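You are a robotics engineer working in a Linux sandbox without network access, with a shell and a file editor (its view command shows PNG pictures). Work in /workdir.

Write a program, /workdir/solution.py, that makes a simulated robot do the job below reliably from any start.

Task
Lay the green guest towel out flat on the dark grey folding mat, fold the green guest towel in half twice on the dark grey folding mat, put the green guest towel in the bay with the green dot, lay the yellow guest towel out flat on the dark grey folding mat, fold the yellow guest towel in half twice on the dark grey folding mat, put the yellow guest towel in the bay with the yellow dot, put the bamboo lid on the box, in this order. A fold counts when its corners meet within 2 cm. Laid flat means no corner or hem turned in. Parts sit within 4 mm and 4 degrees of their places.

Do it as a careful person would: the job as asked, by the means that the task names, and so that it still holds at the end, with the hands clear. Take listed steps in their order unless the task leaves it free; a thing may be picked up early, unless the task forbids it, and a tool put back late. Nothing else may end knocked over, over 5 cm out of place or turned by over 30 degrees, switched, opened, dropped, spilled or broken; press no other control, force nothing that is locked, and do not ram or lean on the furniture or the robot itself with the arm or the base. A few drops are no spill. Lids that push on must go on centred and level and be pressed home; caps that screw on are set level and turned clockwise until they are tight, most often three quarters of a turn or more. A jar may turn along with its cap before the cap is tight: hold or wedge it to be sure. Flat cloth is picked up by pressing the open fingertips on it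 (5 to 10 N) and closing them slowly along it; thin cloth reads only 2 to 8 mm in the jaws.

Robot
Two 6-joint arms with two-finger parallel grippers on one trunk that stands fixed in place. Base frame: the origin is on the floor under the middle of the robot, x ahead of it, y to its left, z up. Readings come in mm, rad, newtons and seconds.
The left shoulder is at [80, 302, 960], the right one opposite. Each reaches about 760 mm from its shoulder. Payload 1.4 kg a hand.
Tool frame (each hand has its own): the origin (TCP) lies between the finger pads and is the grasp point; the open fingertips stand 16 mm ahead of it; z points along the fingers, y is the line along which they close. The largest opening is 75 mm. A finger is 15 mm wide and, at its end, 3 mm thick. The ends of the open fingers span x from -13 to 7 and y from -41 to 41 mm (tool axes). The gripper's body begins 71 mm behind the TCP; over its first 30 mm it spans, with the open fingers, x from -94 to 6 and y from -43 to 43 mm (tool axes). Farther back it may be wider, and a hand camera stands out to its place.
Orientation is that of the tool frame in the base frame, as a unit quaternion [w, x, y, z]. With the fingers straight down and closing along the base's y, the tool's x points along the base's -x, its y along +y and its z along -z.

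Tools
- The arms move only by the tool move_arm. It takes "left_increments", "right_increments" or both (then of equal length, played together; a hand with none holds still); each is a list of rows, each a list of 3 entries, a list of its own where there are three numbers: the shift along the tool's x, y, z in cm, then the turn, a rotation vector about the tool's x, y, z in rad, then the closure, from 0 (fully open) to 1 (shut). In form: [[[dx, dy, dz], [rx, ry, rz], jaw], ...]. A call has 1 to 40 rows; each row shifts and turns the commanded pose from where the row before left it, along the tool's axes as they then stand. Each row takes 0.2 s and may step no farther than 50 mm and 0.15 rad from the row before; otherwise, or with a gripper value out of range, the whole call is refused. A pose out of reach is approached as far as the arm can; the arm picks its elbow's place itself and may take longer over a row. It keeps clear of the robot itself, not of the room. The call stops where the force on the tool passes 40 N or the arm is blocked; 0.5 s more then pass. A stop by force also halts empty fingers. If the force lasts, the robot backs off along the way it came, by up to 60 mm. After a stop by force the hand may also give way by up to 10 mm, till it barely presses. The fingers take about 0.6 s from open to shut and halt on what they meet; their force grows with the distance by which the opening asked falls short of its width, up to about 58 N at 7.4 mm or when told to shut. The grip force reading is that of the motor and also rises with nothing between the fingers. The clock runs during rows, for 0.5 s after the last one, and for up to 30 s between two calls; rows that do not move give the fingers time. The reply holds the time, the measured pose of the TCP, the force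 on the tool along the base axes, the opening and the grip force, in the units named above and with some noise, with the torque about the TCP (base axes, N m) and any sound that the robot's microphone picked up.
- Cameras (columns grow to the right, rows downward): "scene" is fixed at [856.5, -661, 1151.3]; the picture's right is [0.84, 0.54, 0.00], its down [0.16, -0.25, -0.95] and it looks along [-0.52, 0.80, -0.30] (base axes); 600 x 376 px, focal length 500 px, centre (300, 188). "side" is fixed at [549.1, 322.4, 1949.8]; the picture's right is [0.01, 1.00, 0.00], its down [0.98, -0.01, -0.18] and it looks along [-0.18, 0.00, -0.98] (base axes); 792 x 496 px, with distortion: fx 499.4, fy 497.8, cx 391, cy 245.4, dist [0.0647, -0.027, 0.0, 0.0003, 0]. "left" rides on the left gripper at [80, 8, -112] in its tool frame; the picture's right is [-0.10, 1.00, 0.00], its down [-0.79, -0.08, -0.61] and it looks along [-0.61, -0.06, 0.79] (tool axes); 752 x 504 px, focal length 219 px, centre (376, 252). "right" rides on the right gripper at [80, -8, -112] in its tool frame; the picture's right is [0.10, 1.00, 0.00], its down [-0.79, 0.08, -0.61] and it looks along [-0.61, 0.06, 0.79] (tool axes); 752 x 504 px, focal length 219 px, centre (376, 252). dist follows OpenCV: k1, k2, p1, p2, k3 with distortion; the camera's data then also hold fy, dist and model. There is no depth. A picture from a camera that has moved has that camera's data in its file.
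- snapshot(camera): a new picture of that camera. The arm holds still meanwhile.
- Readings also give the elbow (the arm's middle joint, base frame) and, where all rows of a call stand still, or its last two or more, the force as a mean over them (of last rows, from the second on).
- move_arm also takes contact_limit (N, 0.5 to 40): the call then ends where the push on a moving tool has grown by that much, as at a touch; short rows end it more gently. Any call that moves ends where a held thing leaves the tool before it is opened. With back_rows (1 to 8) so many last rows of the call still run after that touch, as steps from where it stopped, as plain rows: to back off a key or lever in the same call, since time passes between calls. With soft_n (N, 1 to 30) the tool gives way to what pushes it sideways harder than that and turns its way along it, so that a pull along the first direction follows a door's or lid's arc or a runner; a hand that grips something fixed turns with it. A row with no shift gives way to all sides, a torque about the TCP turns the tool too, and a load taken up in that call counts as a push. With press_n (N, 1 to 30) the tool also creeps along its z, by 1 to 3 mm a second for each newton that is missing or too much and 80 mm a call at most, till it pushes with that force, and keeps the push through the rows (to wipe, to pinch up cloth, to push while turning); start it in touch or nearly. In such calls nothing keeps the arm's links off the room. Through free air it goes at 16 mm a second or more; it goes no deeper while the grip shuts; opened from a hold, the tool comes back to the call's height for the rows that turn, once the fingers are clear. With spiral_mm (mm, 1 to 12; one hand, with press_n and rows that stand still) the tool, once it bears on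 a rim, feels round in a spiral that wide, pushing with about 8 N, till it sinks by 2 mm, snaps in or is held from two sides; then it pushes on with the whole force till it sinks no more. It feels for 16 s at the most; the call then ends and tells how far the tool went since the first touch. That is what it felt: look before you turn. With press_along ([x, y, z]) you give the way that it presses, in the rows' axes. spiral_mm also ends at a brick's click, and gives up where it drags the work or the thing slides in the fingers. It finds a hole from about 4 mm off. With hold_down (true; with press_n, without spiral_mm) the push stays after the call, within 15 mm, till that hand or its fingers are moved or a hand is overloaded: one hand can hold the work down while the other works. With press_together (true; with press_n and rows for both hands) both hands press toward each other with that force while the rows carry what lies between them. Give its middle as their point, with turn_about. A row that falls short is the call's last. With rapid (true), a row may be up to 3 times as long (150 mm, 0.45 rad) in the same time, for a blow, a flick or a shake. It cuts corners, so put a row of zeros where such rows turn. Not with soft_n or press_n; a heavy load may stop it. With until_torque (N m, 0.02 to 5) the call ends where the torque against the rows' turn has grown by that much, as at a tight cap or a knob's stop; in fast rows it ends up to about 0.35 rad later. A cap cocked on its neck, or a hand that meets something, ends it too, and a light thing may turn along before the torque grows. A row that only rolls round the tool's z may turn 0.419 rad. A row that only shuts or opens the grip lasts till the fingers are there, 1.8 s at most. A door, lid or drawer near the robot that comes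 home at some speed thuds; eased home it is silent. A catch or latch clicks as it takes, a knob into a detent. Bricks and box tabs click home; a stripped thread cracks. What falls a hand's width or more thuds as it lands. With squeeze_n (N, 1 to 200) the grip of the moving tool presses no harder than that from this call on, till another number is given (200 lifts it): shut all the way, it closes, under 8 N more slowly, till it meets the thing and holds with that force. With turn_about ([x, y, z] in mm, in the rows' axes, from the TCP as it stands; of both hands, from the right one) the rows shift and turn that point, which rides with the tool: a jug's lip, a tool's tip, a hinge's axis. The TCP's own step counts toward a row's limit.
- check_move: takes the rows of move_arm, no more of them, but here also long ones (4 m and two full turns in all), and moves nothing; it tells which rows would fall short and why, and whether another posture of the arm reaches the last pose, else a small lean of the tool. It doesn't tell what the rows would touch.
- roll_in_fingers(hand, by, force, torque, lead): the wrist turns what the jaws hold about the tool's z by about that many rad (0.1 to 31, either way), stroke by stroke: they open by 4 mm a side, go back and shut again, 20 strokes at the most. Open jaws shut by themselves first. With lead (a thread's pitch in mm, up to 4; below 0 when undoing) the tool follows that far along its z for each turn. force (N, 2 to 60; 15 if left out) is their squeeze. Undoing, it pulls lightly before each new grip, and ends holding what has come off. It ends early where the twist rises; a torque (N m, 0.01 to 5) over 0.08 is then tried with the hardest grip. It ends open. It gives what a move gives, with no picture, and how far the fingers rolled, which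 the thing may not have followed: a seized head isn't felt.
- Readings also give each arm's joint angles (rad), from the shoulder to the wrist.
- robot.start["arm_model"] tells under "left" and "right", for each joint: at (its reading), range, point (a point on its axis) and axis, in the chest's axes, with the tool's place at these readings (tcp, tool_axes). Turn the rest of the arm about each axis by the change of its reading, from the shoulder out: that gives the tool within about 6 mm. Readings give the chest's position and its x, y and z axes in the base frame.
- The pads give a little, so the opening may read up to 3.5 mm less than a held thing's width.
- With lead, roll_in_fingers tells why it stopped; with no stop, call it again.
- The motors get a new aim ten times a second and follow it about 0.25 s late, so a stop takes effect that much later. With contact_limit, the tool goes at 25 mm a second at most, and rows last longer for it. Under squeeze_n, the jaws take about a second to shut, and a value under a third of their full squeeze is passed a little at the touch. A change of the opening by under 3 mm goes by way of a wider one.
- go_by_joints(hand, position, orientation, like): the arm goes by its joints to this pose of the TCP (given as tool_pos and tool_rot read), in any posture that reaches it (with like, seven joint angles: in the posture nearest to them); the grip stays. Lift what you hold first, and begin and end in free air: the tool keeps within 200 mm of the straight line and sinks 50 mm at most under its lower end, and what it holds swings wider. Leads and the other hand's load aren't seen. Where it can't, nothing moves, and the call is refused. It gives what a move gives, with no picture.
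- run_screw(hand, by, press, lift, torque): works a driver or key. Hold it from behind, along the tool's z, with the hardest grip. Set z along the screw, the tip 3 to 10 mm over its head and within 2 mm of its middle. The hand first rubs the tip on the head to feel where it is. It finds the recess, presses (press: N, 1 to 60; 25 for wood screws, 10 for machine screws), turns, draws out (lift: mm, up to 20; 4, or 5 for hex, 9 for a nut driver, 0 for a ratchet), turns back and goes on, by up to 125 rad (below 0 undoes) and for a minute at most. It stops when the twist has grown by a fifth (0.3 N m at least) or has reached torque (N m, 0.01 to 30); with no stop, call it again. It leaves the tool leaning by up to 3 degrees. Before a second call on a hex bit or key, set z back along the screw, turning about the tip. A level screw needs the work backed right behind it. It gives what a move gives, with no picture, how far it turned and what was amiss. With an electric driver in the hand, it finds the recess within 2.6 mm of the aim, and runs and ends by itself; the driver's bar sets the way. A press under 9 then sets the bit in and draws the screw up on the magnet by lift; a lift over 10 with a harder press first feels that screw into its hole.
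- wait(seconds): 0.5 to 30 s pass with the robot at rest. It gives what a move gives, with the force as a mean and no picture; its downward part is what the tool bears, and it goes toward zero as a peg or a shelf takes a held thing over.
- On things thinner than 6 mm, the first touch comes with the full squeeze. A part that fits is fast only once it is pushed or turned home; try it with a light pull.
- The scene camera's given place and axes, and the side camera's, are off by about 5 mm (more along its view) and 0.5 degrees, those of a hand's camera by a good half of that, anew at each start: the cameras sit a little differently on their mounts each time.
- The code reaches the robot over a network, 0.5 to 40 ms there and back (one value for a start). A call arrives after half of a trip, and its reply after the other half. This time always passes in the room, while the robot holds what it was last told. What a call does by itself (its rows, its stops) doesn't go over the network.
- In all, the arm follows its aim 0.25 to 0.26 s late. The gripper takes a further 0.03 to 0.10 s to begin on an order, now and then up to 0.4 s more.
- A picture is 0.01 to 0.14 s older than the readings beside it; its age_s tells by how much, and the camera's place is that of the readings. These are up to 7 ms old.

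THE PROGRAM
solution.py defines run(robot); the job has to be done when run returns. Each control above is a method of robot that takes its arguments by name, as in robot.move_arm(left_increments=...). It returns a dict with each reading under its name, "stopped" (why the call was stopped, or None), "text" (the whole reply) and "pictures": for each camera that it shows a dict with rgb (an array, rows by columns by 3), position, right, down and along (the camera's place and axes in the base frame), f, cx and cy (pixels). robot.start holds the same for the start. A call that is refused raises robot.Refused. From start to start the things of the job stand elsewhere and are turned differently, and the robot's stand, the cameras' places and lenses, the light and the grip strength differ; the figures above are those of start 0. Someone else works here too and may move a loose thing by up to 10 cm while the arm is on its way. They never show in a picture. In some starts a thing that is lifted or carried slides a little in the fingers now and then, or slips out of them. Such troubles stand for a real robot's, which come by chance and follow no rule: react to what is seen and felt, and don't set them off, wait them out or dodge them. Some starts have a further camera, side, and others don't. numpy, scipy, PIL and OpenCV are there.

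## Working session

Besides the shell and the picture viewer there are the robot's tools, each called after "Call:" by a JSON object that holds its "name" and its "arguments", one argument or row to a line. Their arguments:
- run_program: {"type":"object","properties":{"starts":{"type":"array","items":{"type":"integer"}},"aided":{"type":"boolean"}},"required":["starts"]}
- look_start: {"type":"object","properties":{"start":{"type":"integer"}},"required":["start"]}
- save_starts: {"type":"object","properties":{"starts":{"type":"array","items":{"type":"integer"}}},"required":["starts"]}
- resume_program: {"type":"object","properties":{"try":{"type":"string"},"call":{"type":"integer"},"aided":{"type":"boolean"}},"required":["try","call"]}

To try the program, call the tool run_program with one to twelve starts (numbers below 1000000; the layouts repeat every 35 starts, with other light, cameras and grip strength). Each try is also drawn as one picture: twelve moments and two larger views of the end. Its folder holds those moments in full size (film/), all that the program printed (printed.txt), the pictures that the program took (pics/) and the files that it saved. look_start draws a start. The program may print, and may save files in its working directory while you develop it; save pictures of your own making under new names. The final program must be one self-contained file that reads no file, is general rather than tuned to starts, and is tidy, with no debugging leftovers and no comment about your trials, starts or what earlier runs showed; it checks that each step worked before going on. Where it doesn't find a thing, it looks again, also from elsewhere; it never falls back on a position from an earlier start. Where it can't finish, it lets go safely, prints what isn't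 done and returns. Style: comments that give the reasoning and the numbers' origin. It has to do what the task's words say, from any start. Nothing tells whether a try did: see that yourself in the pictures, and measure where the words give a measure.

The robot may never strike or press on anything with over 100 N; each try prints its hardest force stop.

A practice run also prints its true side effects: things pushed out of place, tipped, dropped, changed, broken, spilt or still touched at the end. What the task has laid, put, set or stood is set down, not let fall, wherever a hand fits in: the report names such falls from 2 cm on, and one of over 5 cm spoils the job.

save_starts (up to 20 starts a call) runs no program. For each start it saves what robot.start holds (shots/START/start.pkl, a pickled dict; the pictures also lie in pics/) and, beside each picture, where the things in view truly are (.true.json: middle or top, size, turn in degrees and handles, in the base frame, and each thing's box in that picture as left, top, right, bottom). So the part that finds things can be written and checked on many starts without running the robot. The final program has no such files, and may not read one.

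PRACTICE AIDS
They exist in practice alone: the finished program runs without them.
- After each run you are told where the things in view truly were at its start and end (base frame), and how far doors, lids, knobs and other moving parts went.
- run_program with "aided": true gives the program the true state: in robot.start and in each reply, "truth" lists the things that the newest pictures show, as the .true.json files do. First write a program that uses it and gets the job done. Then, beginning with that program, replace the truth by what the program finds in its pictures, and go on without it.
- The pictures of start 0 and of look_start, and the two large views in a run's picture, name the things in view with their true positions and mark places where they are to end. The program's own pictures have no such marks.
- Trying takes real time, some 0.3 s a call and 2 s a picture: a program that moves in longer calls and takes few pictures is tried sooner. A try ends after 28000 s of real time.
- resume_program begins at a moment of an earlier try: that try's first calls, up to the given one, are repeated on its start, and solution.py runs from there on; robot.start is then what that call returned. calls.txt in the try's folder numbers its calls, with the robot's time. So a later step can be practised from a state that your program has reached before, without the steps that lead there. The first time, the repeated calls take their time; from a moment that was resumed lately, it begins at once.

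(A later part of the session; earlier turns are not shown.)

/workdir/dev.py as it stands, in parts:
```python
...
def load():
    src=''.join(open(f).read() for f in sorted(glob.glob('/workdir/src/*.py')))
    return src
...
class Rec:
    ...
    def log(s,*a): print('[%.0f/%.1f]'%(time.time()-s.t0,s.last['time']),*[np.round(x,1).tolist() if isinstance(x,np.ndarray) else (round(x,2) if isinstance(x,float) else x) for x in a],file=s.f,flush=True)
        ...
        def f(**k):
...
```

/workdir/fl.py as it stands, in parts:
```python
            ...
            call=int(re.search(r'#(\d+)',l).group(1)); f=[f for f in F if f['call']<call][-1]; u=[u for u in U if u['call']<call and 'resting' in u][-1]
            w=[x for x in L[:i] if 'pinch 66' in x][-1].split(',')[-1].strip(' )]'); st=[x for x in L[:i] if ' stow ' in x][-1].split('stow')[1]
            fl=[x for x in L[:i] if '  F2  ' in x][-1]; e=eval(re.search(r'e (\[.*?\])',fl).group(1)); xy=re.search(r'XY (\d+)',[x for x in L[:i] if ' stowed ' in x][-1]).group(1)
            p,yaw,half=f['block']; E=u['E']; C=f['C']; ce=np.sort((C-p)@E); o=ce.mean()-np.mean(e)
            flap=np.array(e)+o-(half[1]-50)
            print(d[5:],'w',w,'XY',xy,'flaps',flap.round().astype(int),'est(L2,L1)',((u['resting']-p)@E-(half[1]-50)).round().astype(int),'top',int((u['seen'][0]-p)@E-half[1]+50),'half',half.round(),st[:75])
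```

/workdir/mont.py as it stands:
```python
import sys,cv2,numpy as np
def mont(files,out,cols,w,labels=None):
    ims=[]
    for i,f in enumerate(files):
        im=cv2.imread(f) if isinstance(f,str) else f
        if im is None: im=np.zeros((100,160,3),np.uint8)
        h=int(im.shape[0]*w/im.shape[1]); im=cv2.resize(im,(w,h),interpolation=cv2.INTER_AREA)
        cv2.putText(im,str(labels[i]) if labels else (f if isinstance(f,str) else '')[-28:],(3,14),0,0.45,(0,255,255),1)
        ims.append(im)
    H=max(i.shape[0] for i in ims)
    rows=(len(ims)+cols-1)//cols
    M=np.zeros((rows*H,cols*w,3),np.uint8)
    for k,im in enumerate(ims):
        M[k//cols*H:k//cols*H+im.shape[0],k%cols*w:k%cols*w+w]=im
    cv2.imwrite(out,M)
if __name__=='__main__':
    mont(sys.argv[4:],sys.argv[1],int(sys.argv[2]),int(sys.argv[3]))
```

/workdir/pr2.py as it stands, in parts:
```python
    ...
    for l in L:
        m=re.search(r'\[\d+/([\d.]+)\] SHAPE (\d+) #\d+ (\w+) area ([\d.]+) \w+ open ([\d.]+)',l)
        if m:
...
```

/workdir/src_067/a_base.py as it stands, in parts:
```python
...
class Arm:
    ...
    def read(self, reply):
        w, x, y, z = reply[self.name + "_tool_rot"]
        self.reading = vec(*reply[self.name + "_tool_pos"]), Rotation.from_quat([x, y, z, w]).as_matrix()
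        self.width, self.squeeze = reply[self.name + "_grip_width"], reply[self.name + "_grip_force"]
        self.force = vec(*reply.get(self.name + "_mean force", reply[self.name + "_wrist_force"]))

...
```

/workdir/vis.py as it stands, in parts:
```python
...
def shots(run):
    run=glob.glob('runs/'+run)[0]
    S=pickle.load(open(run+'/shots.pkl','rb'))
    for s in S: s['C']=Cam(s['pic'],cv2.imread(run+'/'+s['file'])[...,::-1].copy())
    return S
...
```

```bash
cd /workdir && sed -i "s/'pinch 66' in x/'   pinch ' in x/; s/(half\[1\]-50)/(half[1]-FL)/g; s/-half\[1\]+50/-half[1]+FL/" fl.py && python - <<'E'
import re
s=open('fl.py').read()
s=s.replace("            p,yaw,half=f['block']","            FL=float(([x for x in L[:i] if re.search(r'\\]    flap ',x)] or [' 50'])[-1].split()[-1])\n            p,yaw,half=f['block']")
open('fl.py','w').write(s)
E
python fl.py 063 065 066 067 | cut -c1-220; grep -n "class Dev" -A110 dev.py | cut -c1-200 | head -220
```

```text
063_start20 w 10.6 XY 31 flaps [43 47 43 29] est(L2,L1) [43 36] top 29 half [72. 66.]  left -0.18 [0.0, 0.0, -1.0] [0.0, 0.0, -1.0] [1.0, 0.0, 0.0] 21.51
063_start3 w 8.6 XY 12 flaps [42 46 52 39] est(L2,L1) [48 47] top 37 half [70. 66.]  left -0.18 [0.0, 0.0, -1.0] [0.0, 0.0, -1.0] [1.0, -0.0, 0.0] 21.62
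063_start71 w 8.8 XY 14 flaps [43 45 48 33] est(L2,L1) [43 43] top 32 half [70. 63.]  left -0.17 [0.0, 0.0, -1.0] [0.0, 0.0, -1.0] [1.0, 0.0, 0.0] 19.04
063_start75 w 9.3 XY 16 flaps [40 52 51 43] est(L2,L1) [57 46] top 41 half [71. 65.]  left -0.17 [0.0, 0.0, -1.0] [0.0, 0.0, -1.0] [1.0, -0.0, 0.0] 21.09
063_start75 w 10.5 XY 28 flaps [43 45 44 27] est(L2,L1) [44 39] top 28 half [72. 65.]  left -0.17 [0.0, 0.0, -1.0] [0.0, 0.0, -1.0] [1.0, -0.0, 0.0] 20.89
063_start80 w 7.8 XY 22 flaps [41 43 39 28] est(L2,L1) [45 38] top 29 half [73. 64.]  left -0.18 [0.0, 0.0, -1.0] [0.0, 0.0, -1.0] [1.0, 0.0, 0.0] 20.06
065_start107 w 7.9 XY 17 flaps [33 33 52 39] est(L2,L1) [34 33] top 38 half [68. 65.]  left -0.15 [0.0, 0.0, -1.0] [0.0, 0.0, -1.0] [1.0, 0.1, 0.0] 20.68
065_start107 w 8.4 XY 29 flaps [54 40 45 42] est(L2,L1) [52 38] top 42 half [70. 63.]  left -0.1 [0.0, 0.0, -1.0] [0.1, -0.0, -1.0] [1.0, -0.0, 0.0] 18.62
065_start107 w 8.4 XY 22 flaps [45 51 49 37] est(L2,L1) [49 39] top 37 half [71. 63.]  left -0.1 [0.0, 0.0, -1.0] [0.1, -0.0, -1.0] [1.0, -0.0, 0.0] 19.18
065_start107 w 10.3 XY 18 flaps [31 39 44 51] est(L2,L1) [38 38] top 43 half [69. 64.]  left -0.1 [0.0, 0.0, -1.0] [0.1, -0.0, -1.0] [1.0, -0.0, 0.0] 19.69
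065_start118 w 8.2 XY 28 flaps [33 39 46 39] est(L2,L1) [37 31] top 38 half [72. 63.]  left -0.17 [0.0, 0.0, -1.0] [0.0, 0.0, -1.0] [1.0, 0.0, 0.0] 18.91
065_start121 w 8.8 XY 28 flaps [47 53 48 36] est(L2,L1) [53 45] top 35 half [64. 63.]  left -0.16 [0.0, 0.0, -1.0] [0.0, 0.0, -1.0] [1.0, 0.1, 0.0] 18.7
065_start125 w 6.9 XY 158 flaps [31 35 46 35] est(L2,L1) [33 33] top 33 half [73. 64.]  left -0.17 [0.0, 0.0, -1.0] [0.0, 0.0, -1.0] [1.0, 0.0, 0.0] 20.12
065_start125 w 9.2 XY 18 flaps [43 47 49 35] est(L2,L1) [48 42] top 36 half [71. 64.]  left 0.2 [0.0, 0.0, -1.0] [0.4, -0.1, -0.9] [1.0, 0.0, 0.0] 20.11
065_start127 w 8.1 XY 18 flaps [42 46 46 30] est(L2,L1) [44 39] top 29 half [74. 66.]  left -0.03 [0.1, 0.0, -1.0] [0.1, -0.0, -1.0] [1.0, -0.0, 0.0] 22.18
065_start127 w 9.3 XY 32 flaps [48 44 51 34] est(L2,L1) [40 42] top 35 half [71. 62.]  left -0.01 [0.1, -0.0, -1.0] [0.1, -0.0, -1.0] [1.0, -0.1, 0.0] 17.86
065_start127 w 10.2 XY 16 flaps [37 43 50 37] est(L2,L1) [41 34] top 39 half [70. 63.]  left 0.9 [0.6, -0.0, -0.8] [0.4, 0.1, -0.9] [1.0, -0.1, 0.0] 19.08
065_start131 w 8.2 XY 22 flaps [44 48 49 31] est(L2,L1) [48 44] top 31 half [74. 66.]  left -0.03 [0.1, -0.0, -1.0] [0.1, -0.0, -1.0] [1.0, 0.0, 0.0] 21.53
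065_start134 w 10.9 XY 15 flaps [45 51 50 43] est(L2,L1) [49 41] top 42 half [71. 64.]  right 0.63 [0.0, 0.0, -1.0] [0.6, 0.1, -0.8] [1.0, -0.0, 0.0] 15.91
065_start136 w 10.2 XY 20 flaps [43 41 45 30] est(L2,L1) [40 41] top 30 half [72. 64.]  left -0.18 [0.0, 0.0, -1.0] [0.0, 0.0, -1.0] [1.0, -0.0, 0.0] 20.05
065_start136 w 10.2 XY 32 flaps [46 50 43 32] est(L2,L1) [49 41] top 31 half [71. 64.]  left -0.18 [0.0, 0.0, -1.0] [0.0, 0.0, -1.0] [1.0, 0.0, 0.0] 19.78
065_start136 w 10.6 XY 18 flaps [46 52 52 36] est(L2,L1) [48 41] top 36 half [69. 64.]  left -0.17 [0.0, 0.0, -1.0] [0.0, 0.0, -1.0] [1.0, -0.0, 0.0] 19.93
065_start138 w 9.0 XY 16 flaps [41 45 45 35] est(L2,L1) [46 45] top 33 half [72. 63.]  left -0.17 [0.0, 0.0, -1.0] [0.0, 0.0, -1.0] [1.0, 0.0, 0.0] 19.39
065_start138 w 9.5 XY 18 flaps [41 51 45 39] est(L2,L1) [49 39] top 39 half [71. 63.]  left 0.05 [0.0, 0.0, -1.0] [0.2, -0.0, -1.0] [1.0, 0.0, 0.0] 18.95
066_start141 w 8.2 XY 21 flaps [50 42 45 41] est(L2,L1) [38 30] top 38 half [71. 63.]  left -0.18 [0.0, 0.0, -1.0] [0.0, 0.0, -1.0] [1.0, 0.0, 0.0] 19.48
066_start143 w 7.0 XY 179 flaps [32 34 50 39] est(L2,L1) [33 31] top 40 half [72. 65.]  left -0.16 [0.0, 0.0, -1.0] [0.0, 0.0, -1.0] [1.0, 0.1, 0.0] 20.6
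066_start151 w 9.5 XY 26 flaps [47 51 53 44] est(L2,L1) [50 42] top 45 half [73. 64.]  left 0.66 [0.6, -0.0, -0.8] [0.1, 0.0, -1.0] [1.0, -0.0, 0.0] 19.95
066_start153 w 8.4 XY 12 flaps [41 49 46 36] est(L2,L1) [48 37] top 35 half [73. 63.]  left -0.18 [0.0, 0.0, -1.0] [0.0, 0.0, -1.0] [1.0, 0.0, 0.0] 19.14
066_start159 w 9.9 XY 20 flaps [42 48 52 36] est(L2,L1) [50 43] top 35 half [72. 63.]  left -0.17 [0.0, 0.0, -1.0] [0.0, 0.0, -1.0] [1.0, -0.0, 0.0] 18.97
066_start162 w 7.6 XY 71 flaps [36 38 53 38] est(L2,L1) [35 32] top 34 half [70. 62.]  right 0.49 [0.0, 0.0, -1.0] [0.5, 0.1, -0.9] [1.0, -0.1, 0.0] 14.45
066_start170 w 7.8 XY 56 flaps [35 37 54 39] est(L2,L1) [35 33] top 38 half [71. 65.]  right 0.41 [0.0, 0.0, -1.0] [0.4, 0.1, -0.9] [1.0, -0.1, 0.0] 17.25
066_start173 w 7.8 XY 168 flaps [34 40 44 40] est(L2,L1) [39 32] top 37 half [73. 64.]  left -0.17 [0.0, 0.0, -1.0] [0.0, 0.0, -1.0] [1.0, -0.0, 0.0] 19.53
067_start182 w 11.2 XY 23 flaps [42 42 61 42] est(L2,L1) [43 43] top 43 half [72. 67.]  left -0.17 [0.0, 0.0, -1.0] [0.0, 0.0, -1.0] [1.0, 0.0, 0.0] 14.11
067_start186 w 8.2 XY 37 flaps [49 57 51 63] est(L2,L1) [52 43] top 50 half [71. 64.]  right 0.93 [0.6, -0.1, -0.8] [-0.1, 0.6, -0.8] [-0.1, -1.0, 0.0] 12.22
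067_start189 w 8.9 XY 16 flaps [46 52 55 44] est(L2,L1) [51 43] top 44 half [71. 64.]  left -0.17 [0.0, 0.0, -1.0] [0.0, 0.0, -1.0] [1.0, 0.0, 0.0] 14.96
067_start191 w 10.9 XY 16 flaps [45 45 58 42] est(L2,L1) [44 43] top 40 half [71. 64.]  right 0.43 [0.6, -0.0, -0.8] [0.6, 0.1, -0.8] [1.0, -0.0, 0.0] 17.1
067_start195 w 8.6 XY 125 flaps [41 43 58 46] est(L2,L1) [43 43] top 46 half [74. 65.]  left -0.17 [0.0, 0.0, -1.0] [0.0, 0.0, -1.0] [1.0, 0.0, 0.0] 15.17
067_start197 w 10.6 XY 16 flaps [47 55 59 40] est(L2,L1) [52 43] top 39 half [70. 64.]  right 0.35 [0.5, 0.0, -0.9] [0.5, 0.1, -0.9] [1.0, 0.0, 0.0] 15.19
067_start197 w 12.2 XY 21 flaps [49 55 57 48] est(L2,L1) [51 43] top 47 half [70. 64.]  left 0.51 [0.6, -0.0, -0.8] [0.6, 0.1, -0.8] [1.0, -0.0, 0.0] 12.4
067_start207 w 9.9 XY 34 flaps [45 47 64 47] est(L2,L1) [43 43] top 44 half [71. 64.]  right 0.98 [0.6, -0.0, -0.8] [-0.1, 0.6, -0.8] [-0.0, -1.0, 0.0] 12.53
37:class Dev(TOP):
38-    def __init__(s,robot,state=None):
39-        s.rec=Rec(robot); s.rec.quiet=True; super().__init__(s.rec); s.log=s.rec.log; s.states={}; s.nshape=0; s.viewids=[]
40-        if state:
41-            run,call=state; S=pickle.load(open(glob.glob('/workdir/runs/%s/states.pkl'%run)[0],'rb')); d=S[max(k for k in S if k<=call)]
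42-            s.rec.calls=call; s.rec.truth={**d['truth'],**s.rec.truth}
43-            for a,(e,i) in zip(s.arms,d['arms']): a.errors,a.information=e,i; a.resync(); a.jaw=1. if a.width<20 else a.jaw
44-            for k in('mat','work','box','lid'): setattr(s,k,Block(*d[k]))
45-            s.places=d['places']
46-    def layers(s,c,N,E,tag):
47-        """L1..L4 relative to their mean; the order is fixed after fold 1"""
48-        if not s.aided(): return
49-        C=s.tc(c)
50-        if tag=='F2' or not hasattr(s,'ord'):
51-            if hasattr(s,'C1'):
52-                A=s.C1; e=(A-A.mean(0))@E; fx=sorted([k for k in range(4) if e[k]>0],key=lambda k:A[k,2]); mv=sorted([k for k in range(4) if e[k]<=0],key=lambda k:-A[k,2]); s.ord=fx+mv
53-                if len(s.ord)==4: D=A[s.ord]; s.log('   strip: L2-L1',np.round([(D[1]-D[0])@E,(D[1]-D[0])@N]).astype(int),'L3-L4',np.round([-(D[2]-D[3])@E,(D[2]-D[3])@N]).astype(int))
54-            else: s.ord=list(np.argsort(C[:,2]))
55-        C=C[s.ord]; D=C-C[:2].mean(0)
56-        s.log('  ',tag.ljust(8),'e',np.round(D@E).astype(int),'n',np.round(D@N).astype(int),'z',C[:,2].astype(int)-740,'XY',round(max(dist(a,b) for a in C for b in C)),'top',int(s.rec.T(c+' guest')
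57-    def outer_corner(s,c,view,near,out,layers):
58-        r=super().outer_corner(c,view,near,out,layers)
59-        if layers==1 and s.aided():
60-            C=s.tc(c); t=min(C,key=lambda q:dist(q,near)+2*q[2]); s.log('   lower seen-true',(r-t)[:2],'near-true',(near-t)[:2],'z',t[2]-740)
61-            s.lowers=getattr(s,'lowers',[])+[dict(view=s.rec.n,call=s.rec.calls,near=near,out=out,true=t,colour=c)]; pickle.dump(s.lowers,open('lowers.pkl','wb'))
62-            if getattr(s,'cheat',0): return t
63-        return r
64-    def pairs(s,strip,tag):
65-        if not s.aided(): return
66-        C=strip.local(s.tc(s.colour)); o=[sorted([q for q in C if q[1]*k>0],key=lambda q:-q[2]) for k in(1,-1)]
67-        if all(len(x)==2 for x in o): s.log('  ',tag,'L',(o[0][0]-o[0][1])[[1,0,2]].round().astype(int),'R',(o[1][0]-o[1][1])[[1,0,2]].round().astype(int),'low',*[x[1][[1,0]].round().astype(int) fo
68-    def call(s,control,**k):
69-        if (time.time()-s.rec.t0>s.cap or os.path.exists('/workdir/STOP')) and all(a.jaw<0.9 for a in s.arms): raise TimeUp()
70-        return super().call(control,**k)
71-    cap=1e9; nfold=0
72-    def job(s,cap):
73-        s.cap=cap
74-        try: s.work_through(); s.log('FINISHED')
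75-        except TimeUp: s.log('time up')
76-        except Exception: import traceback; s.log('CRASH',traceback.format_exc())
77-    def lids(s,cap):
78-        s.cap=cap
79-        try:
80-            s.get_bearings(); home=s.lid
81-            p=s.towel('green').middle; a=s.left; yaw=a.outward(p); s.pinch({a:(p,facing(yaw,level_lean(a,p,yaw,s.blocks,55,0.15)))},[55,65],height=5)
82-            s.move({a:[Way(q,a.downward(q)) for q in(at(p,1020),vec(380,s.box.p[1]+150,1020),vec(380,s.box.p[1]+250,900))]},rest=1); s.move({a:Way(width=75)},rest=2); s.move({a:Way(at(a.goal[0],100
83-            while 1:
84-                s.put_lid_on(); s.log('LID ON'); s.lidlog(s.lid); s.move_lid(SEAT,home,0)
85-        except TimeUp: s.log('time up')
86-        except Exception: import traceback; s.log('CRASH',traceback.format_exc())
87-    def take_out(s,c): s.log('TAKE OUT'); return super().take_out(c)
88-    def get_bearings(s): super().get_bearings(); s.report()
89-    def save(s):
90-        if s.lid:
91-            s.states[s.rec.calls]=dict(arms=[(a.errors,a.information) for a in s.arms],places=dict(s.places),truth=dict(s.rec.truth),**{k:(b.p,b.yaw,b.half,b.top) for k in('mat','work','box','lid')
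92-            pickle.dump(s.states,open('states.pkl','wb'))
93-    def look(s,arm):
94-        v=super().look(arm); s.rec.shots[-1]['fit']=(v.p,v.R,v.fits); pickle.dump(s.rec.shots,open('shots.pkl','wb')); s.viewids.append(s.rec.n); s.save(); return v
95-    def towel(s,c,**k):
96-        s.viewids=[]; s.colour=c; return super().towel(c,**k)
97-    def own(s,p):
98-        """truth -> the program's frame"""
99-        m=s.rec.T('folding mat'); return (np.array(p,float)-m['top'])@rot(UP*np.radians(m['yaw']+90))@s.mat.R.T+s.mat.p
100-    def tc(s,c): return s.own(s.rec.corners(c))
101-    def aided(s): return bool(s.rec.truth)
102-    def report(s):
103-        if not s.aided(): return
104-        m=s.rec.T('folding mat'); out=['mat',s.mat.p[:2]-m['top'][:2],np.degrees(s.mat.yaw)-m['yaw']-90,'work',s.mat.local(s.work.p)[:2],round(np.degrees(s.work.yaw-s.mat.yaw))]
105-        for n,b in(('towel box',s.box),('lid',s.lid)):
106-            t=s.rec.T(n); out+=[n,(b.p-s.own(t['centre']))[:2],wrap(np.degrees(b.yaw-s.mat.yaw)-t['yaw']+m['yaw'],180)]
107-        s.log(*out,'fits',[x['fit'][2] for x in s.rec.shots if 'fit' in x])
108-    def note(s,kind,*a):
109-        if kind=='shape':
110-            c,sh,tips=a; s.nshape+=1; s.colour=c; t=s.rec.T(c+' guest') if s.aided() else None
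111-            C=s.tc(c) if t else np.zeros((0,3)); s.C=C
112-            s.log('SHAPE',s.nshape,'#%d'%s.rec.calls,c,'area %.2f'%(sh.area/62500),'whole' if sh.whole else 'PART',*(['open',t['lies_open'],'top',int(t['top_z'])] if t else []),*(['far-left-near-r
113-            s.rec.f.flush(); s.shapes=getattr(s,'shapes',[])+[dict(n=s.nshape,colour=c,views=list(s.viewids),C=C,call=s.rec.calls,grips=[],truth=t,middle=sh.middle)]; pickle.dump(s.shapes,open('sh
114-        elif kind=='choice':
115-            s.shapes[-1]['grips']=a[1]; s.shapes[-1].setdefault('tried',[]).append(a); pickle.dump(s.shapes,open('shapes.pkl','wb'))
116-            s.log('   choice',float(a[0]),*[('c' if k else 'h')+('%d:%d'%(d.argmin(),d.min()) if len(d) else '') for p,k in a[1] for d in [np.linalg.norm((s.C-p)[:,:2],axis=1)]])
117-        elif kind=='pinched':
118-            if s.aided():
119-                for x in a[0]: s.look(x)
120-                C=s.tc(s.colour); T=[x.pose[0]+TIP*x.pose[1][:,2] for x in a[0]]; y=[x.pose[1][:,1] for x in a[0]][0]; y=y*np.sign(y@(heading(s.work.yaw)+heading(s.work.yaw+np.pi/2))); m=np.mean(T
121-                s.log('   pinched: corners along closing line',np.round((C-m)@y).astype(int),'miss',*[np.round(t-sp)[:2].astype(int) for t,(sp,_) in zip(T,a[0].values())])
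122-        elif kind=='folded':
123-            c,k,sh,b,ex=a; s.log('FOLD%d'%k,'#%d'%s.rec.calls,c,'size',b.half*2,'filled',float(ex),'area %.3f'%(sh.area/62500),'yaw',int(np.degrees(b.yaw-s.work.yaw))); s.C1=s.tc(c) if k==1 and s.
124-            s.folds=getattr(s,'folds',[])+[dict(k=k,colour=c,views=list(s.viewids),C=s.tc(c) if s.aided() else None,call=s.rec.calls,block=(b.p,b.yaw,b.half),excess=ex)]; pickle.dump(s.folds,open(
125-        elif kind=='closeup':
126-            s.closeups=getattr(s,'closeups',[])+[dict(zip('colour corner N E boxed drop outward'.split(),a),view=s.rec.n,call=s.rec.calls,C=s.tc(a[0]) if s.aided() else None)]; pickle.dump(s.close
127-        elif kind=='corners': s.closeups[-1]['seen']=a[0]
128-        elif kind=='resting': s.closeups[-1]['resting']=a[0]; pickle.dump(s.closeups,open('closeups.pkl','wb'))
129-        elif kind=='apart':
130-            f=s.closeups[-1]; C=f['C']
131-            if C is not None and f['drop']==LAYER: C=C[np.argsort([dist(c,f['corner']) for c in C])[:2]]
132-            s.log('CHECK','bay' if f['boxed'] else 'strip' if f['drop']==LAYER else 'stack','#%d'%s.rec.calls,'seen',round(a[0]),'only',round(farthest(f['seen'])),'true',round(farthest(C)) if C is
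133-        elif kind=='layers': s.layers(*a)
134-        elif kind=='upper': s.pairs(a[0],'held'); s.log('   shifts',*[a[0].local(a[0].p+x)[[1,0]] for x in a[3].values()])
135-        elif kind=='upper laid': s.hand_view(s.left); s.pairs(a[0],'laid'); s.log('   miss',*[a[0].local(a[0].p+x.pose[0]-x.goal[0])[[1,0,2]] for x in s.arms])
136-        elif kind=='strip':
137-            st,ends,side,ap=a; s.pairs(st,'PAIRS'); s.log('   strip side',side,'L',*[x for k in(1,-1) for x in [((ends[k][0]-ends[k][1])@st.R)[[1,0]],'R']][:-1],'uneven',float(ap),'tol',s.toleranc
138-        elif kind=='caught': s.log('   pinch',*a)
139-        elif kind=='stage':
140-            if s.aided() and getattr(s,'trace',0): s.rec.tag=a[0]; a[0]=='top' or s.hand_view(a[1]); s.rec.tag='end'
141-            if s.aided() and (getattr(s,'trace',0) or a[0]=='top'):
142-                tag,arm,E,N=a[:4]; A=s.C1; e=(A-A.mean(0))@E; o=sorted([k for k in range(4) if e[k]>0],key=lambda k:A[k,2])+sorted([k for k in range(4) if e[k]<=0],key=lambda k:-A[k,2])
143-                C=s.tc(s.colour)[o]; D=C-arm.tip; F=np.c_[E,N,UP]
144-                s.log('  ',tag.ljust(8),'tip',np.round((arm.tip-at(A.mean(0),740))@F).astype(int),'lean %.2f'%(arm.pose[1][:,2]@N),'e',np.round(D@E).astype(int),'n',np.round(D@N).astype(int),'z',C
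145-        elif kind in('stowed','over bay'):
146-            s.layers(*a,kind)
147-            if s.aided() and kind=='stowed': s.log('STOWED #%d'%s.rec.calls,'off bay (e,n)',(s.own(s.rec.T(a[0]+' guest')['centre'])-s.bay(a[0]))@np.c_[a[2],a[1]],'box moved',(s.own(s.rec.T('towel
```

```bash
cd /workdir; cat top.py | head -40; grep -n -B3 -A3 "flap 57" runs/067_start207/log.txt | cut -c1-250; sed -n 1,36p dev.py | cut -c1-220; cat src/f_look.py
```

```text
"""top views of logged folds: top.py RUN [k]"""
import sys,glob,pickle
from dev import *
from mont import mont
def view(run,S,i):
    s=S[i-1]; v=View(dict(s['pic'],rgb=cv2.imread(run+'/'+s['file'])[...,::-1])); v.p,v.R=s['fit'][:2]; return v
def topview(v,p,yaw,half,z=748,cell=0.6):
    g=Map(Block(p,yaw,half,z),cell); im=np.exp(np.nan_to_num(g.colours(v)))-4
    return g,np.ascontiguousarray(np.clip(im*1.7,0,255).astype(np.uint8)[...,::-1])
if __name__=='__main__':
    ims=[];lab=[]
    for run in sorted(glob.glob('runs/'+sys.argv[1]+'*')):
        if not os.path.exists(run+'/folds.pkl'): continue
        S=pickle.load(open(run+'/shots.pkl','rb'))
        for f in pickle.load(open(run+'/folds.pkl','rb')):
            if len(sys.argv)>2 and str(f['k']) not in sys.argv[2]: continue
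            for i in f['views'][:int(sys.argv[4]) if len(sys.argv)>4 else 2]:
                p,yaw,half=f['block']; g,im=topview(view(run,S,i),p,yaw,(90,90 if f['k']==2 else 150))
                if f['C'] is not None:
                    for k,c in enumerate(g.cells(f['C'])): cv2.circle(im,(int(c[1]),int(c[0])),2,(0,0,255),-1)
                ims.append(im); lab.append(run[5:].replace('_start','/')+' %s%d'%(f['colour'][0],f['call']))
    cols=int(sys.argv[3]) if len(sys.argv)>3 else 4
    mont(ims,'view/a.png',cols,min(420,1500//cols),lab)
def masked(run,S,i):
    s=S[i-1]
    class R: start=s['r']
    b=Body(R); v=b.hand_view(b.arms[HANDS.index(s['cam'])],dict(s['pic'],rgb=cv2.imread(run+'/'+s['file'])[...,::-1])); v.p,v.R=s['fit'][:2]; return v
63-[1884/362.6] CHECK stack #269 seen 19 only 19 true 21 tol 23 out 12
64-[1894/366.6] BOX #273 score 1.01 doubt 0.92 moved [-2.7, -0.2] est-true [-3.6, 1.4]
65-[1910/366.6]    stow right 0.98 [0.6, -0.0, -0.8] [-0.1, 0.6, -0.8] [-0.0, -1.0, 0.0] 12.53
66:[1910/366.6]    flap 57.97
67-[1931/376.9] #293 R 7 [459, -164, 768] F [-10.5, -1.5, 25.6] w 68.2 0.2 stopped in row 1 (right hand): the force on the tool passed its limit at 40 N (the readings are from after the stop); the commanded pose is now the me
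68-[1947/378.6]    closing a move ended early: stopped in row 1 (right hand): the force on the tool passed its limit at 40 N (the readings are from after the stop); the commanded pose is now the measured one
69-[1979/381.5]    pinch 73.97 [('r', 9.9)]
import time, pickle, glob, os
def load():
    src=''.join(open(f).read() for f in sorted(glob.glob('/workdir/src/*.py')))
    return src
import linecache; _s=load(); _s=_s.replace('holding(beside_box(start), 35)','holding(beside_box(start), 80)').replace('holding(start, rise + 35)','holding(start, max(rise + 35, 80))').replace('holding(goal, target_rise +
class Rec:
    """wraps the robot: logs calls, saves pictures with the truth"""
    def __init__(s,robot):
        s._r=robot; s.start=robot.start; s.Refused=robot.Refused; s.f=open('log.txt','w'); s.t0=time.time(); s.last=robot.start; s.truth={}; s.n=0; s.tag=''; s.shots=[]; s.quiet=False
        s._t(robot.start)
    def _t(s,r):
        for t in r.get('truth') or []: s.truth[t['name']]=t
    def T(s,name): return [t for n,t in s.truth.items() if name in n][0]
    def corners(s,c='green'): return np.array(s.T(c+' guest')['own_corners'])
    def log(s,*a): print('[%.0f/%.1f]'%(time.time()-s.t0,s.last['time']),*[np.round(x,1).tolist() if isinstance(x,np.ndarray) else (round(x,2) if isinstance(x,float) else x) for x in a],file=s.f,flush=True)
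    def tlog(s,c):
        t=s.T(c+' guest'); s.log('   truth',c,np.array(t['own_corners']).astype(int).tolist(),t['lies_open'],t['top_z'])
    def __getattr__(s,name):
        def f(**k):
            r=getattr(s._r,name)(**k); s._t(r); s.calls=getattr(s,'__dict__').get('calls',0)+1
            if name=='snapshot':
                c=k['camera']; P=r['pictures'][c]; s.n+=1; fn=f's{s.n:03d}_{s.tag}_{c}.png'
                cv2.imwrite(fn,np.asarray(P['rgb'])[...,::-1])
                s.shots.append(dict(file=fn,cam=c,call=s.calls,pic={a:b for a,b in P.items() if a!='rgb'},truth=list(s.truth.values()),r={a:b for a,b in s.last.items() if a not in('pictures','truth','text','arm_model')})
                pickle.dump(s.shots,open('shots.pkl','wb'))
            elif 'time' in r:
                s.last=r
                odd=[l[:150] for l in r['text'].split('\n') if any(w in l for w in('short','sound','heard','stopped'))]
                if odd or not s.quiet:
                    s.log('#%d'%s.calls,*[x for h in HANDS if h+'_increments' in k for x in(h[0].upper(),len(k[h+'_increments']),np.array(r[h+'_tool_pos']).round().astype(int),'F',np.array(r.get(h+'_mean force',r[h+'_wri
            return r
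        return f
TOP=[c for c in (globals().get(n) for n in('Job','Packer','Folder','Spreader')) if c][0]
def startno(): return int(os.getcwd().split('start')[-1].split('_')[0])
def runno(): return int(os.getcwd().split('/')[-1][:3])
class TimeUp(Exception): pass


# ---------------------------------------------------------------------------------------------
# Looking round
# ---------------------------------------------------------------------------------------------

def aside(arm):
    """Where a hand waits: high on its own side, out of the other one's way."""
    p = vec(270, 360 * arm.side, 1000)
    return Way(p, arm.downward(p, 0, 0.2))


class Watcher(Body):
    """Knows where the mat, the box, the lid and the towels are."""

    def __init__(self, robot):
        super().__init__(robot)
        self.mat = self.work = self.box = self.lid = None
        self.places, self.outlines = {}, {}
        self.waiting = None         # the colour of a towel that lies on the mat until its turn comes
        self.obstacles = None

    @property
    def blocks(self):
        """What the hands must keep clear of."""
        return [block for block in (self.box, self.lid) if block] if self.obstacles is None else self.obstacles

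    @contextlib.contextmanager
    def among(self, blocks):
        """Keep clear of these blocks only, for a while."""
        self.obstacles = blocks
        try:
            yield
        finally:
            self.obstacles = None

    def look(self, arm):
        return placed_view(arm, self.hand_view(arm), self.mat)

    def get_bearings(self):
        """Find the mat, calibrate both arms on it, and find the box, the lid and the towels."""
        views = [self.hand_view(self.arms[HANDS.index(name)], picture) if name in HANDS else View(picture)
                 for name, picture in self.robot.start["pictures"].items()]
        for x, y, yaw in ((280, 200, -0.2), (280, 320, 0.5), (330, 130, -0.6)):
            self.move({arm: Way(p := vec(x, y * arm.side, 1020), arm.downward(p, yaw * arm.side, 0.3), OPEN)
                       for arm in self.arms}, rest=1)
            views += [self.hand_view(arm) for arm in self.arms]
            self.mat, support = find_mat(views)
            if support > 0.3:
                break
        else:
            raise Trouble("the mat was not found")
        self.work = self.choose_work()
        views = self.survey(self.work.p)
        # Unlike postures let the errors of the single joints be told apart.
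        for x, y, z, yaw, lean in ((-70, 130, 150, -1.3, 0.1), (30, 120, 190, -0.7, 0.5), (40, 160, 150, 0.3, 0.45),
                                   (-110, 230, 260, 0.3, 0.15)):
            self.move({arm: Way(p := arm.nearer(self.work.point(x, y * arm.side, z), 0.6),
                                arm.downward(p, self.work.yaw + yaw * arm.side, lean)) for arm in self.arms}, rest=1)
            views += [self.look(arm) for arm in self.arms]
        for side in (0, 1, -1):
            if side:
                views += self.survey(self.mat.point(0, 300 * side))
            with contextlib.suppress(Trouble):
                self.find_box_and_lid(views)
                break
        else:
            raise Trouble("the box and its lid were not found")
        for colour in COLOURS:
            self.places[colour] = self.mat.p
            with contextlib.suppress(Trouble):
                self.outline_in(views[:2], colour)

    def around_mat(self):
        return Block(self.mat.p, self.mat.yaw, self.mat.half + (110, 90), TABLE)

    def choose_work(self):
        """The square of the mat where each hand best reaches its side of a towel. The hands need 60 mm beside the box;
        while another towel waits, the square keeps to the box's half of the mat."""
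        def cost(square):
            reach = max(dist(square.point(x, 100 * arm.side), arm.foot) for arm in self.arms for x in (-100, 100))
            near = square.corners()[:, 0].min()
            tight = sum(max(0, 60 - block.gap(square.corners())) for block in self.blocks)
            crowded = max(0, 85 - self.mat.local(square.p)[1] * self.boxward(self.mat)) if self.waiting else 0
            return reach + 2 * max(0, 295 - near) + 2 * tight + 1.5 * crowded

        return min((Block(self.mat.point(x, y), self.mat.yaw + turn, (TOWEL / 2, TOWEL / 2), TABLE)
                    for x in range(-40, 41, 10) for y in range(-105, 106, 10) for turn in (0, -np.pi / 2, np.pi / 2)), key=cost)

    def boxward(self, block):
        """1 if the box stands to the left of that block, -1 if to its right."""
        return 1 if block.local(self.box.p)[1] > 0 else -1

    def whole_table(self):
        return Block(self.mat.p, self.mat.yaw, self.mat.half + (200, 400), TABLE)

    def find_box_and_lid(self, views):
        """Both are bamboo rectangles of one size; the box is the one with a green dot on its floor."""
        guess = find_case(views, self.whole_table(), BOX_SEEN, [self.mat])[0]
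        if max(green_dots(views, guess)) < 0.3:
            guess = find_case(views, self.whole_table(), BOX_SEEN, [self.mat, guess])[0]
        box = refine_case(views, Block(guess.p, guess.yaw, CASE, BOX_TOP), TABLE, 20)[0]
        dots = green_dots(views, box)
        if max(dots) < 0.3:
            raise Trouble("the box with its dots was not found")
        self.box = Block(box.p, box.yaw + np.pi * (dots[1] > dots[0]), CASE, BOX_TOP)        # green lies toward -x
        self.lid = self.lid_in(views, self.whole_table(), 0, [self.mat, self.box])

    def box_in(self, views):
        """The box near where it was last seen; its dots may be covered by now."""
        area = Block(self.box.p, self.box.yaw, (330, 250), TABLE)
        guess, score = find_case(views, area, BOX_SEEN)
        if score < 0.6:
            raise Trouble("the box was not found")
        yaw = self.box.yaw + wrap(guess.yaw - self.box.yaw, np.pi)
        box, doubt = refine_case(views, Block(guess.p, yaw, CASE, BOX_TOP), TABLE, 12)
        self.note("box", box, score, doubt)
        if doubt > 2.5:
            raise Trouble("the box's edges were not found")
        return box

    def lid_in(self, views, area, rise, without):
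        """The lid within an area; rise is the height of what it lies on."""
        guess, score = find_case(views, area, TABLE + rise + PLUG + PLATE, without, flat=True)
        lid, doubt = refine_case(views, guess, TABLE + rise + PLUG, 8)
        self.note("lid", lid, score, doubt)
        if score < 0.55 or doubt > 2.5:
            raise Trouble("the lid was not found")
        return lid

    def survey(self, target, turn=0.0, close=False):
        """A picture by each hand, which shows 240 mm round the target (close: 150 mm) short of the fingers."""
        height, back = (900, 10) if close else (1045, 92)
        ways = {}
        for arm in self.arms:
            yaw = self.work.yaw + turn - 0.2 * arm.side
            p = at(target, height) - back * heading(yaw) + 115 * arm.side * heading(self.work.yaw + np.pi / 2)
            p = arm.nearer(vec(max(p[0], 270), p[1], p[2]), 0.45)
            # The camera stands 110 mm behind and 85 mm over the TCP; the target is to show well short of the fingers.
            sight = np.arctan2((target - p) @ heading(yaw) + 110, p[2] + 85 - TABLE)
            ways[arm] = Way(p, arm.downward(p, yaw, np.clip(sight - 0.15, 0.2, 0.55)), OPEN, 0)
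        self.reach(ways)
        return [self.look(arm) for arm in self.arms]

    def peer(self, target, offset, height):
        """A picture of the target by whichever hand best holds its camera this high over a place offset from it."""
        eye = at(target + offset, TABLE + height)
        options = []
        for arm, turn, lean in itertools.product(self.arms, np.arange(-2.0, 2.1, 0.25), (-0.25, 0, 0.25)):
            with contextlib.suppress(Trouble):
                R = facing(arm.outward(eye) + turn, lean)
                for _ in range(2):
                    R = arm.leaned(eye - R @ Arm.CAMERA, R, room=0.2)
                p = eye - R @ Arm.CAMERA
                behind, beside, depth = (target - eye) @ R
                # The picture begins 0.19 rad short of the tool's z, and the fingers hide it from 0.55 rad on.
                seen = np.arctan2(-behind, depth)
                if -0.04 < seen < 0.42 and abs(beside) < 0.8 * depth and can_stand(arm, p, R, self.blocks, OPEN):
                    options.append((abs(seen - 0.25) + 0.1 * abs(turn) + dist(p, arm.foot) / 2000, arm, Way(p, R, OPEN, 0)))
        for _, arm, way in sorted(options, key=lambda option: option[0])[:12:2]:
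            if route := self.route({arm: way}):
                self.move(route, rest=1)
                return self.look(arm)
        raise Trouble("no camera can be held over the folded towel")

    def route(self, ways, then=()):
        """Waypoints through free air to these poses, after which the poses in then can follow; None if there are none.

        A hand that has no part in it is put aside. The arms go at once if they pass each other, else one makes way.
        """
        ways = {arm: ways.get(arm) or aside(arm) for arm in self.arms}
        high = {arm: Way(at(arm.goal[0], max(arm.goal[0][2], 880))) for arm in self.arms}
        routes = [{arm: [ways[arm]] for arm in self.arms}, {arm: [high[arm], ways[arm]] for arm in self.arms}]
        routes += [{arm: [high[arm], Way(), ways[arm], Way()], other: [high[other], aside(other), Way(), ways[other]]}
                   for arm, other in (self.arms, self.arms[::-1])]
        for route in routes:
            if self.allows({arm: route[arm] + [poses.get(arm, Way()) for poses in then] for arm in self.arms}):
                return route
        return None

    def reach(self, ways):
        route = self.route(ways)
        if route is None:
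            raise Trouble("no free way for the arms")
        self.move(route, rest=1)

    def towel(self, colour, close=False):
        """The towel's outline. If part of it is hidden, it is looked at from elsewhere as well."""
        views, shape = [], None
        clinging = dict.fromkeys(self.arms, 0)
        for turn, fallback in ((0, self.places[colour]), (0.35, self.mat.point(0, 130)), (-0.35, self.mat.point(0, -130))):
            views += self.survey(shape.middle if shape else fallback, turn, close and not turn)
            pair = [view.without(self.blocks if colour == "yellow" else ()) for view in views[-2:]]     # bamboo looks yellow
            for arm, view, second in zip(self.arms, pair, pair[::-1]):
                clinging[arm] += at_fingertip(arm, view, second, colour)
                if clinging[arm] == 2:
                    raise Snag(arm)
            if self.waiting not in (None, colour):
                with contextlib.suppress(Trouble):
                    self.outline_in(views, self.waiting)
            try:
                shape = self.outline_in(views, colour)
            except Trouble:
                continue
            if turn or (shape.whole and not any(clinging.values())):
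                return shape
        raise Lost(f"the {colour} towel was not found")

    def outline_in(self, views, colour):
        shape = towel_shape(views, colour, self.around_mat(), self.blocks)
        self.places[colour], self.outlines[colour] = shape.middle, shape.outline
        return shape

    def apart_from_other(self, colour, spot):
        """How far a spot is from the outline of the other towel; negative on that towel."""
        return min((-cv2.pointPolygonTest(np.float32(outline[:, :2]), tuple(spot[:2]), True)
                    for name, outline in self.outlines.items() if name != colour), default=np.inf)
```

```bash
cd /workdir && cat > ob.py <<'E'
import sys,glob,pickle,re
from dev import *
from mont import mont
ims=[];lab=[]
for run in sorted(sum((glob.glob('runs/'+p+'*') for p in sys.argv[1:]),[])):
    if not os.path.exists(run+'/shots.pkl'): continue
    S=pickle.load(open(run+'/shots.pkl','rb')); L=open(run+'/log.txt').read().split('\n')
    for l in L:
        if 'over bay' in l:
            t=float(re.match(r'\[\d+/([\d.]+)',l)[1]); z=re.search(r'z \[(\d+)',l)[1]
            s=[s for s in S if s['r']['time']<=t+0.06][-1]
            im=cv2.imread(run+'/'+s['file']); ims.append(im[0:420,130:620]); lab.append('%s z%s'%(run[5:].replace('_start','/'),z))
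mont(ims,'view/a.png',6,310,lab)
E
python ob.py 066 067
```

```text
(no output)
```

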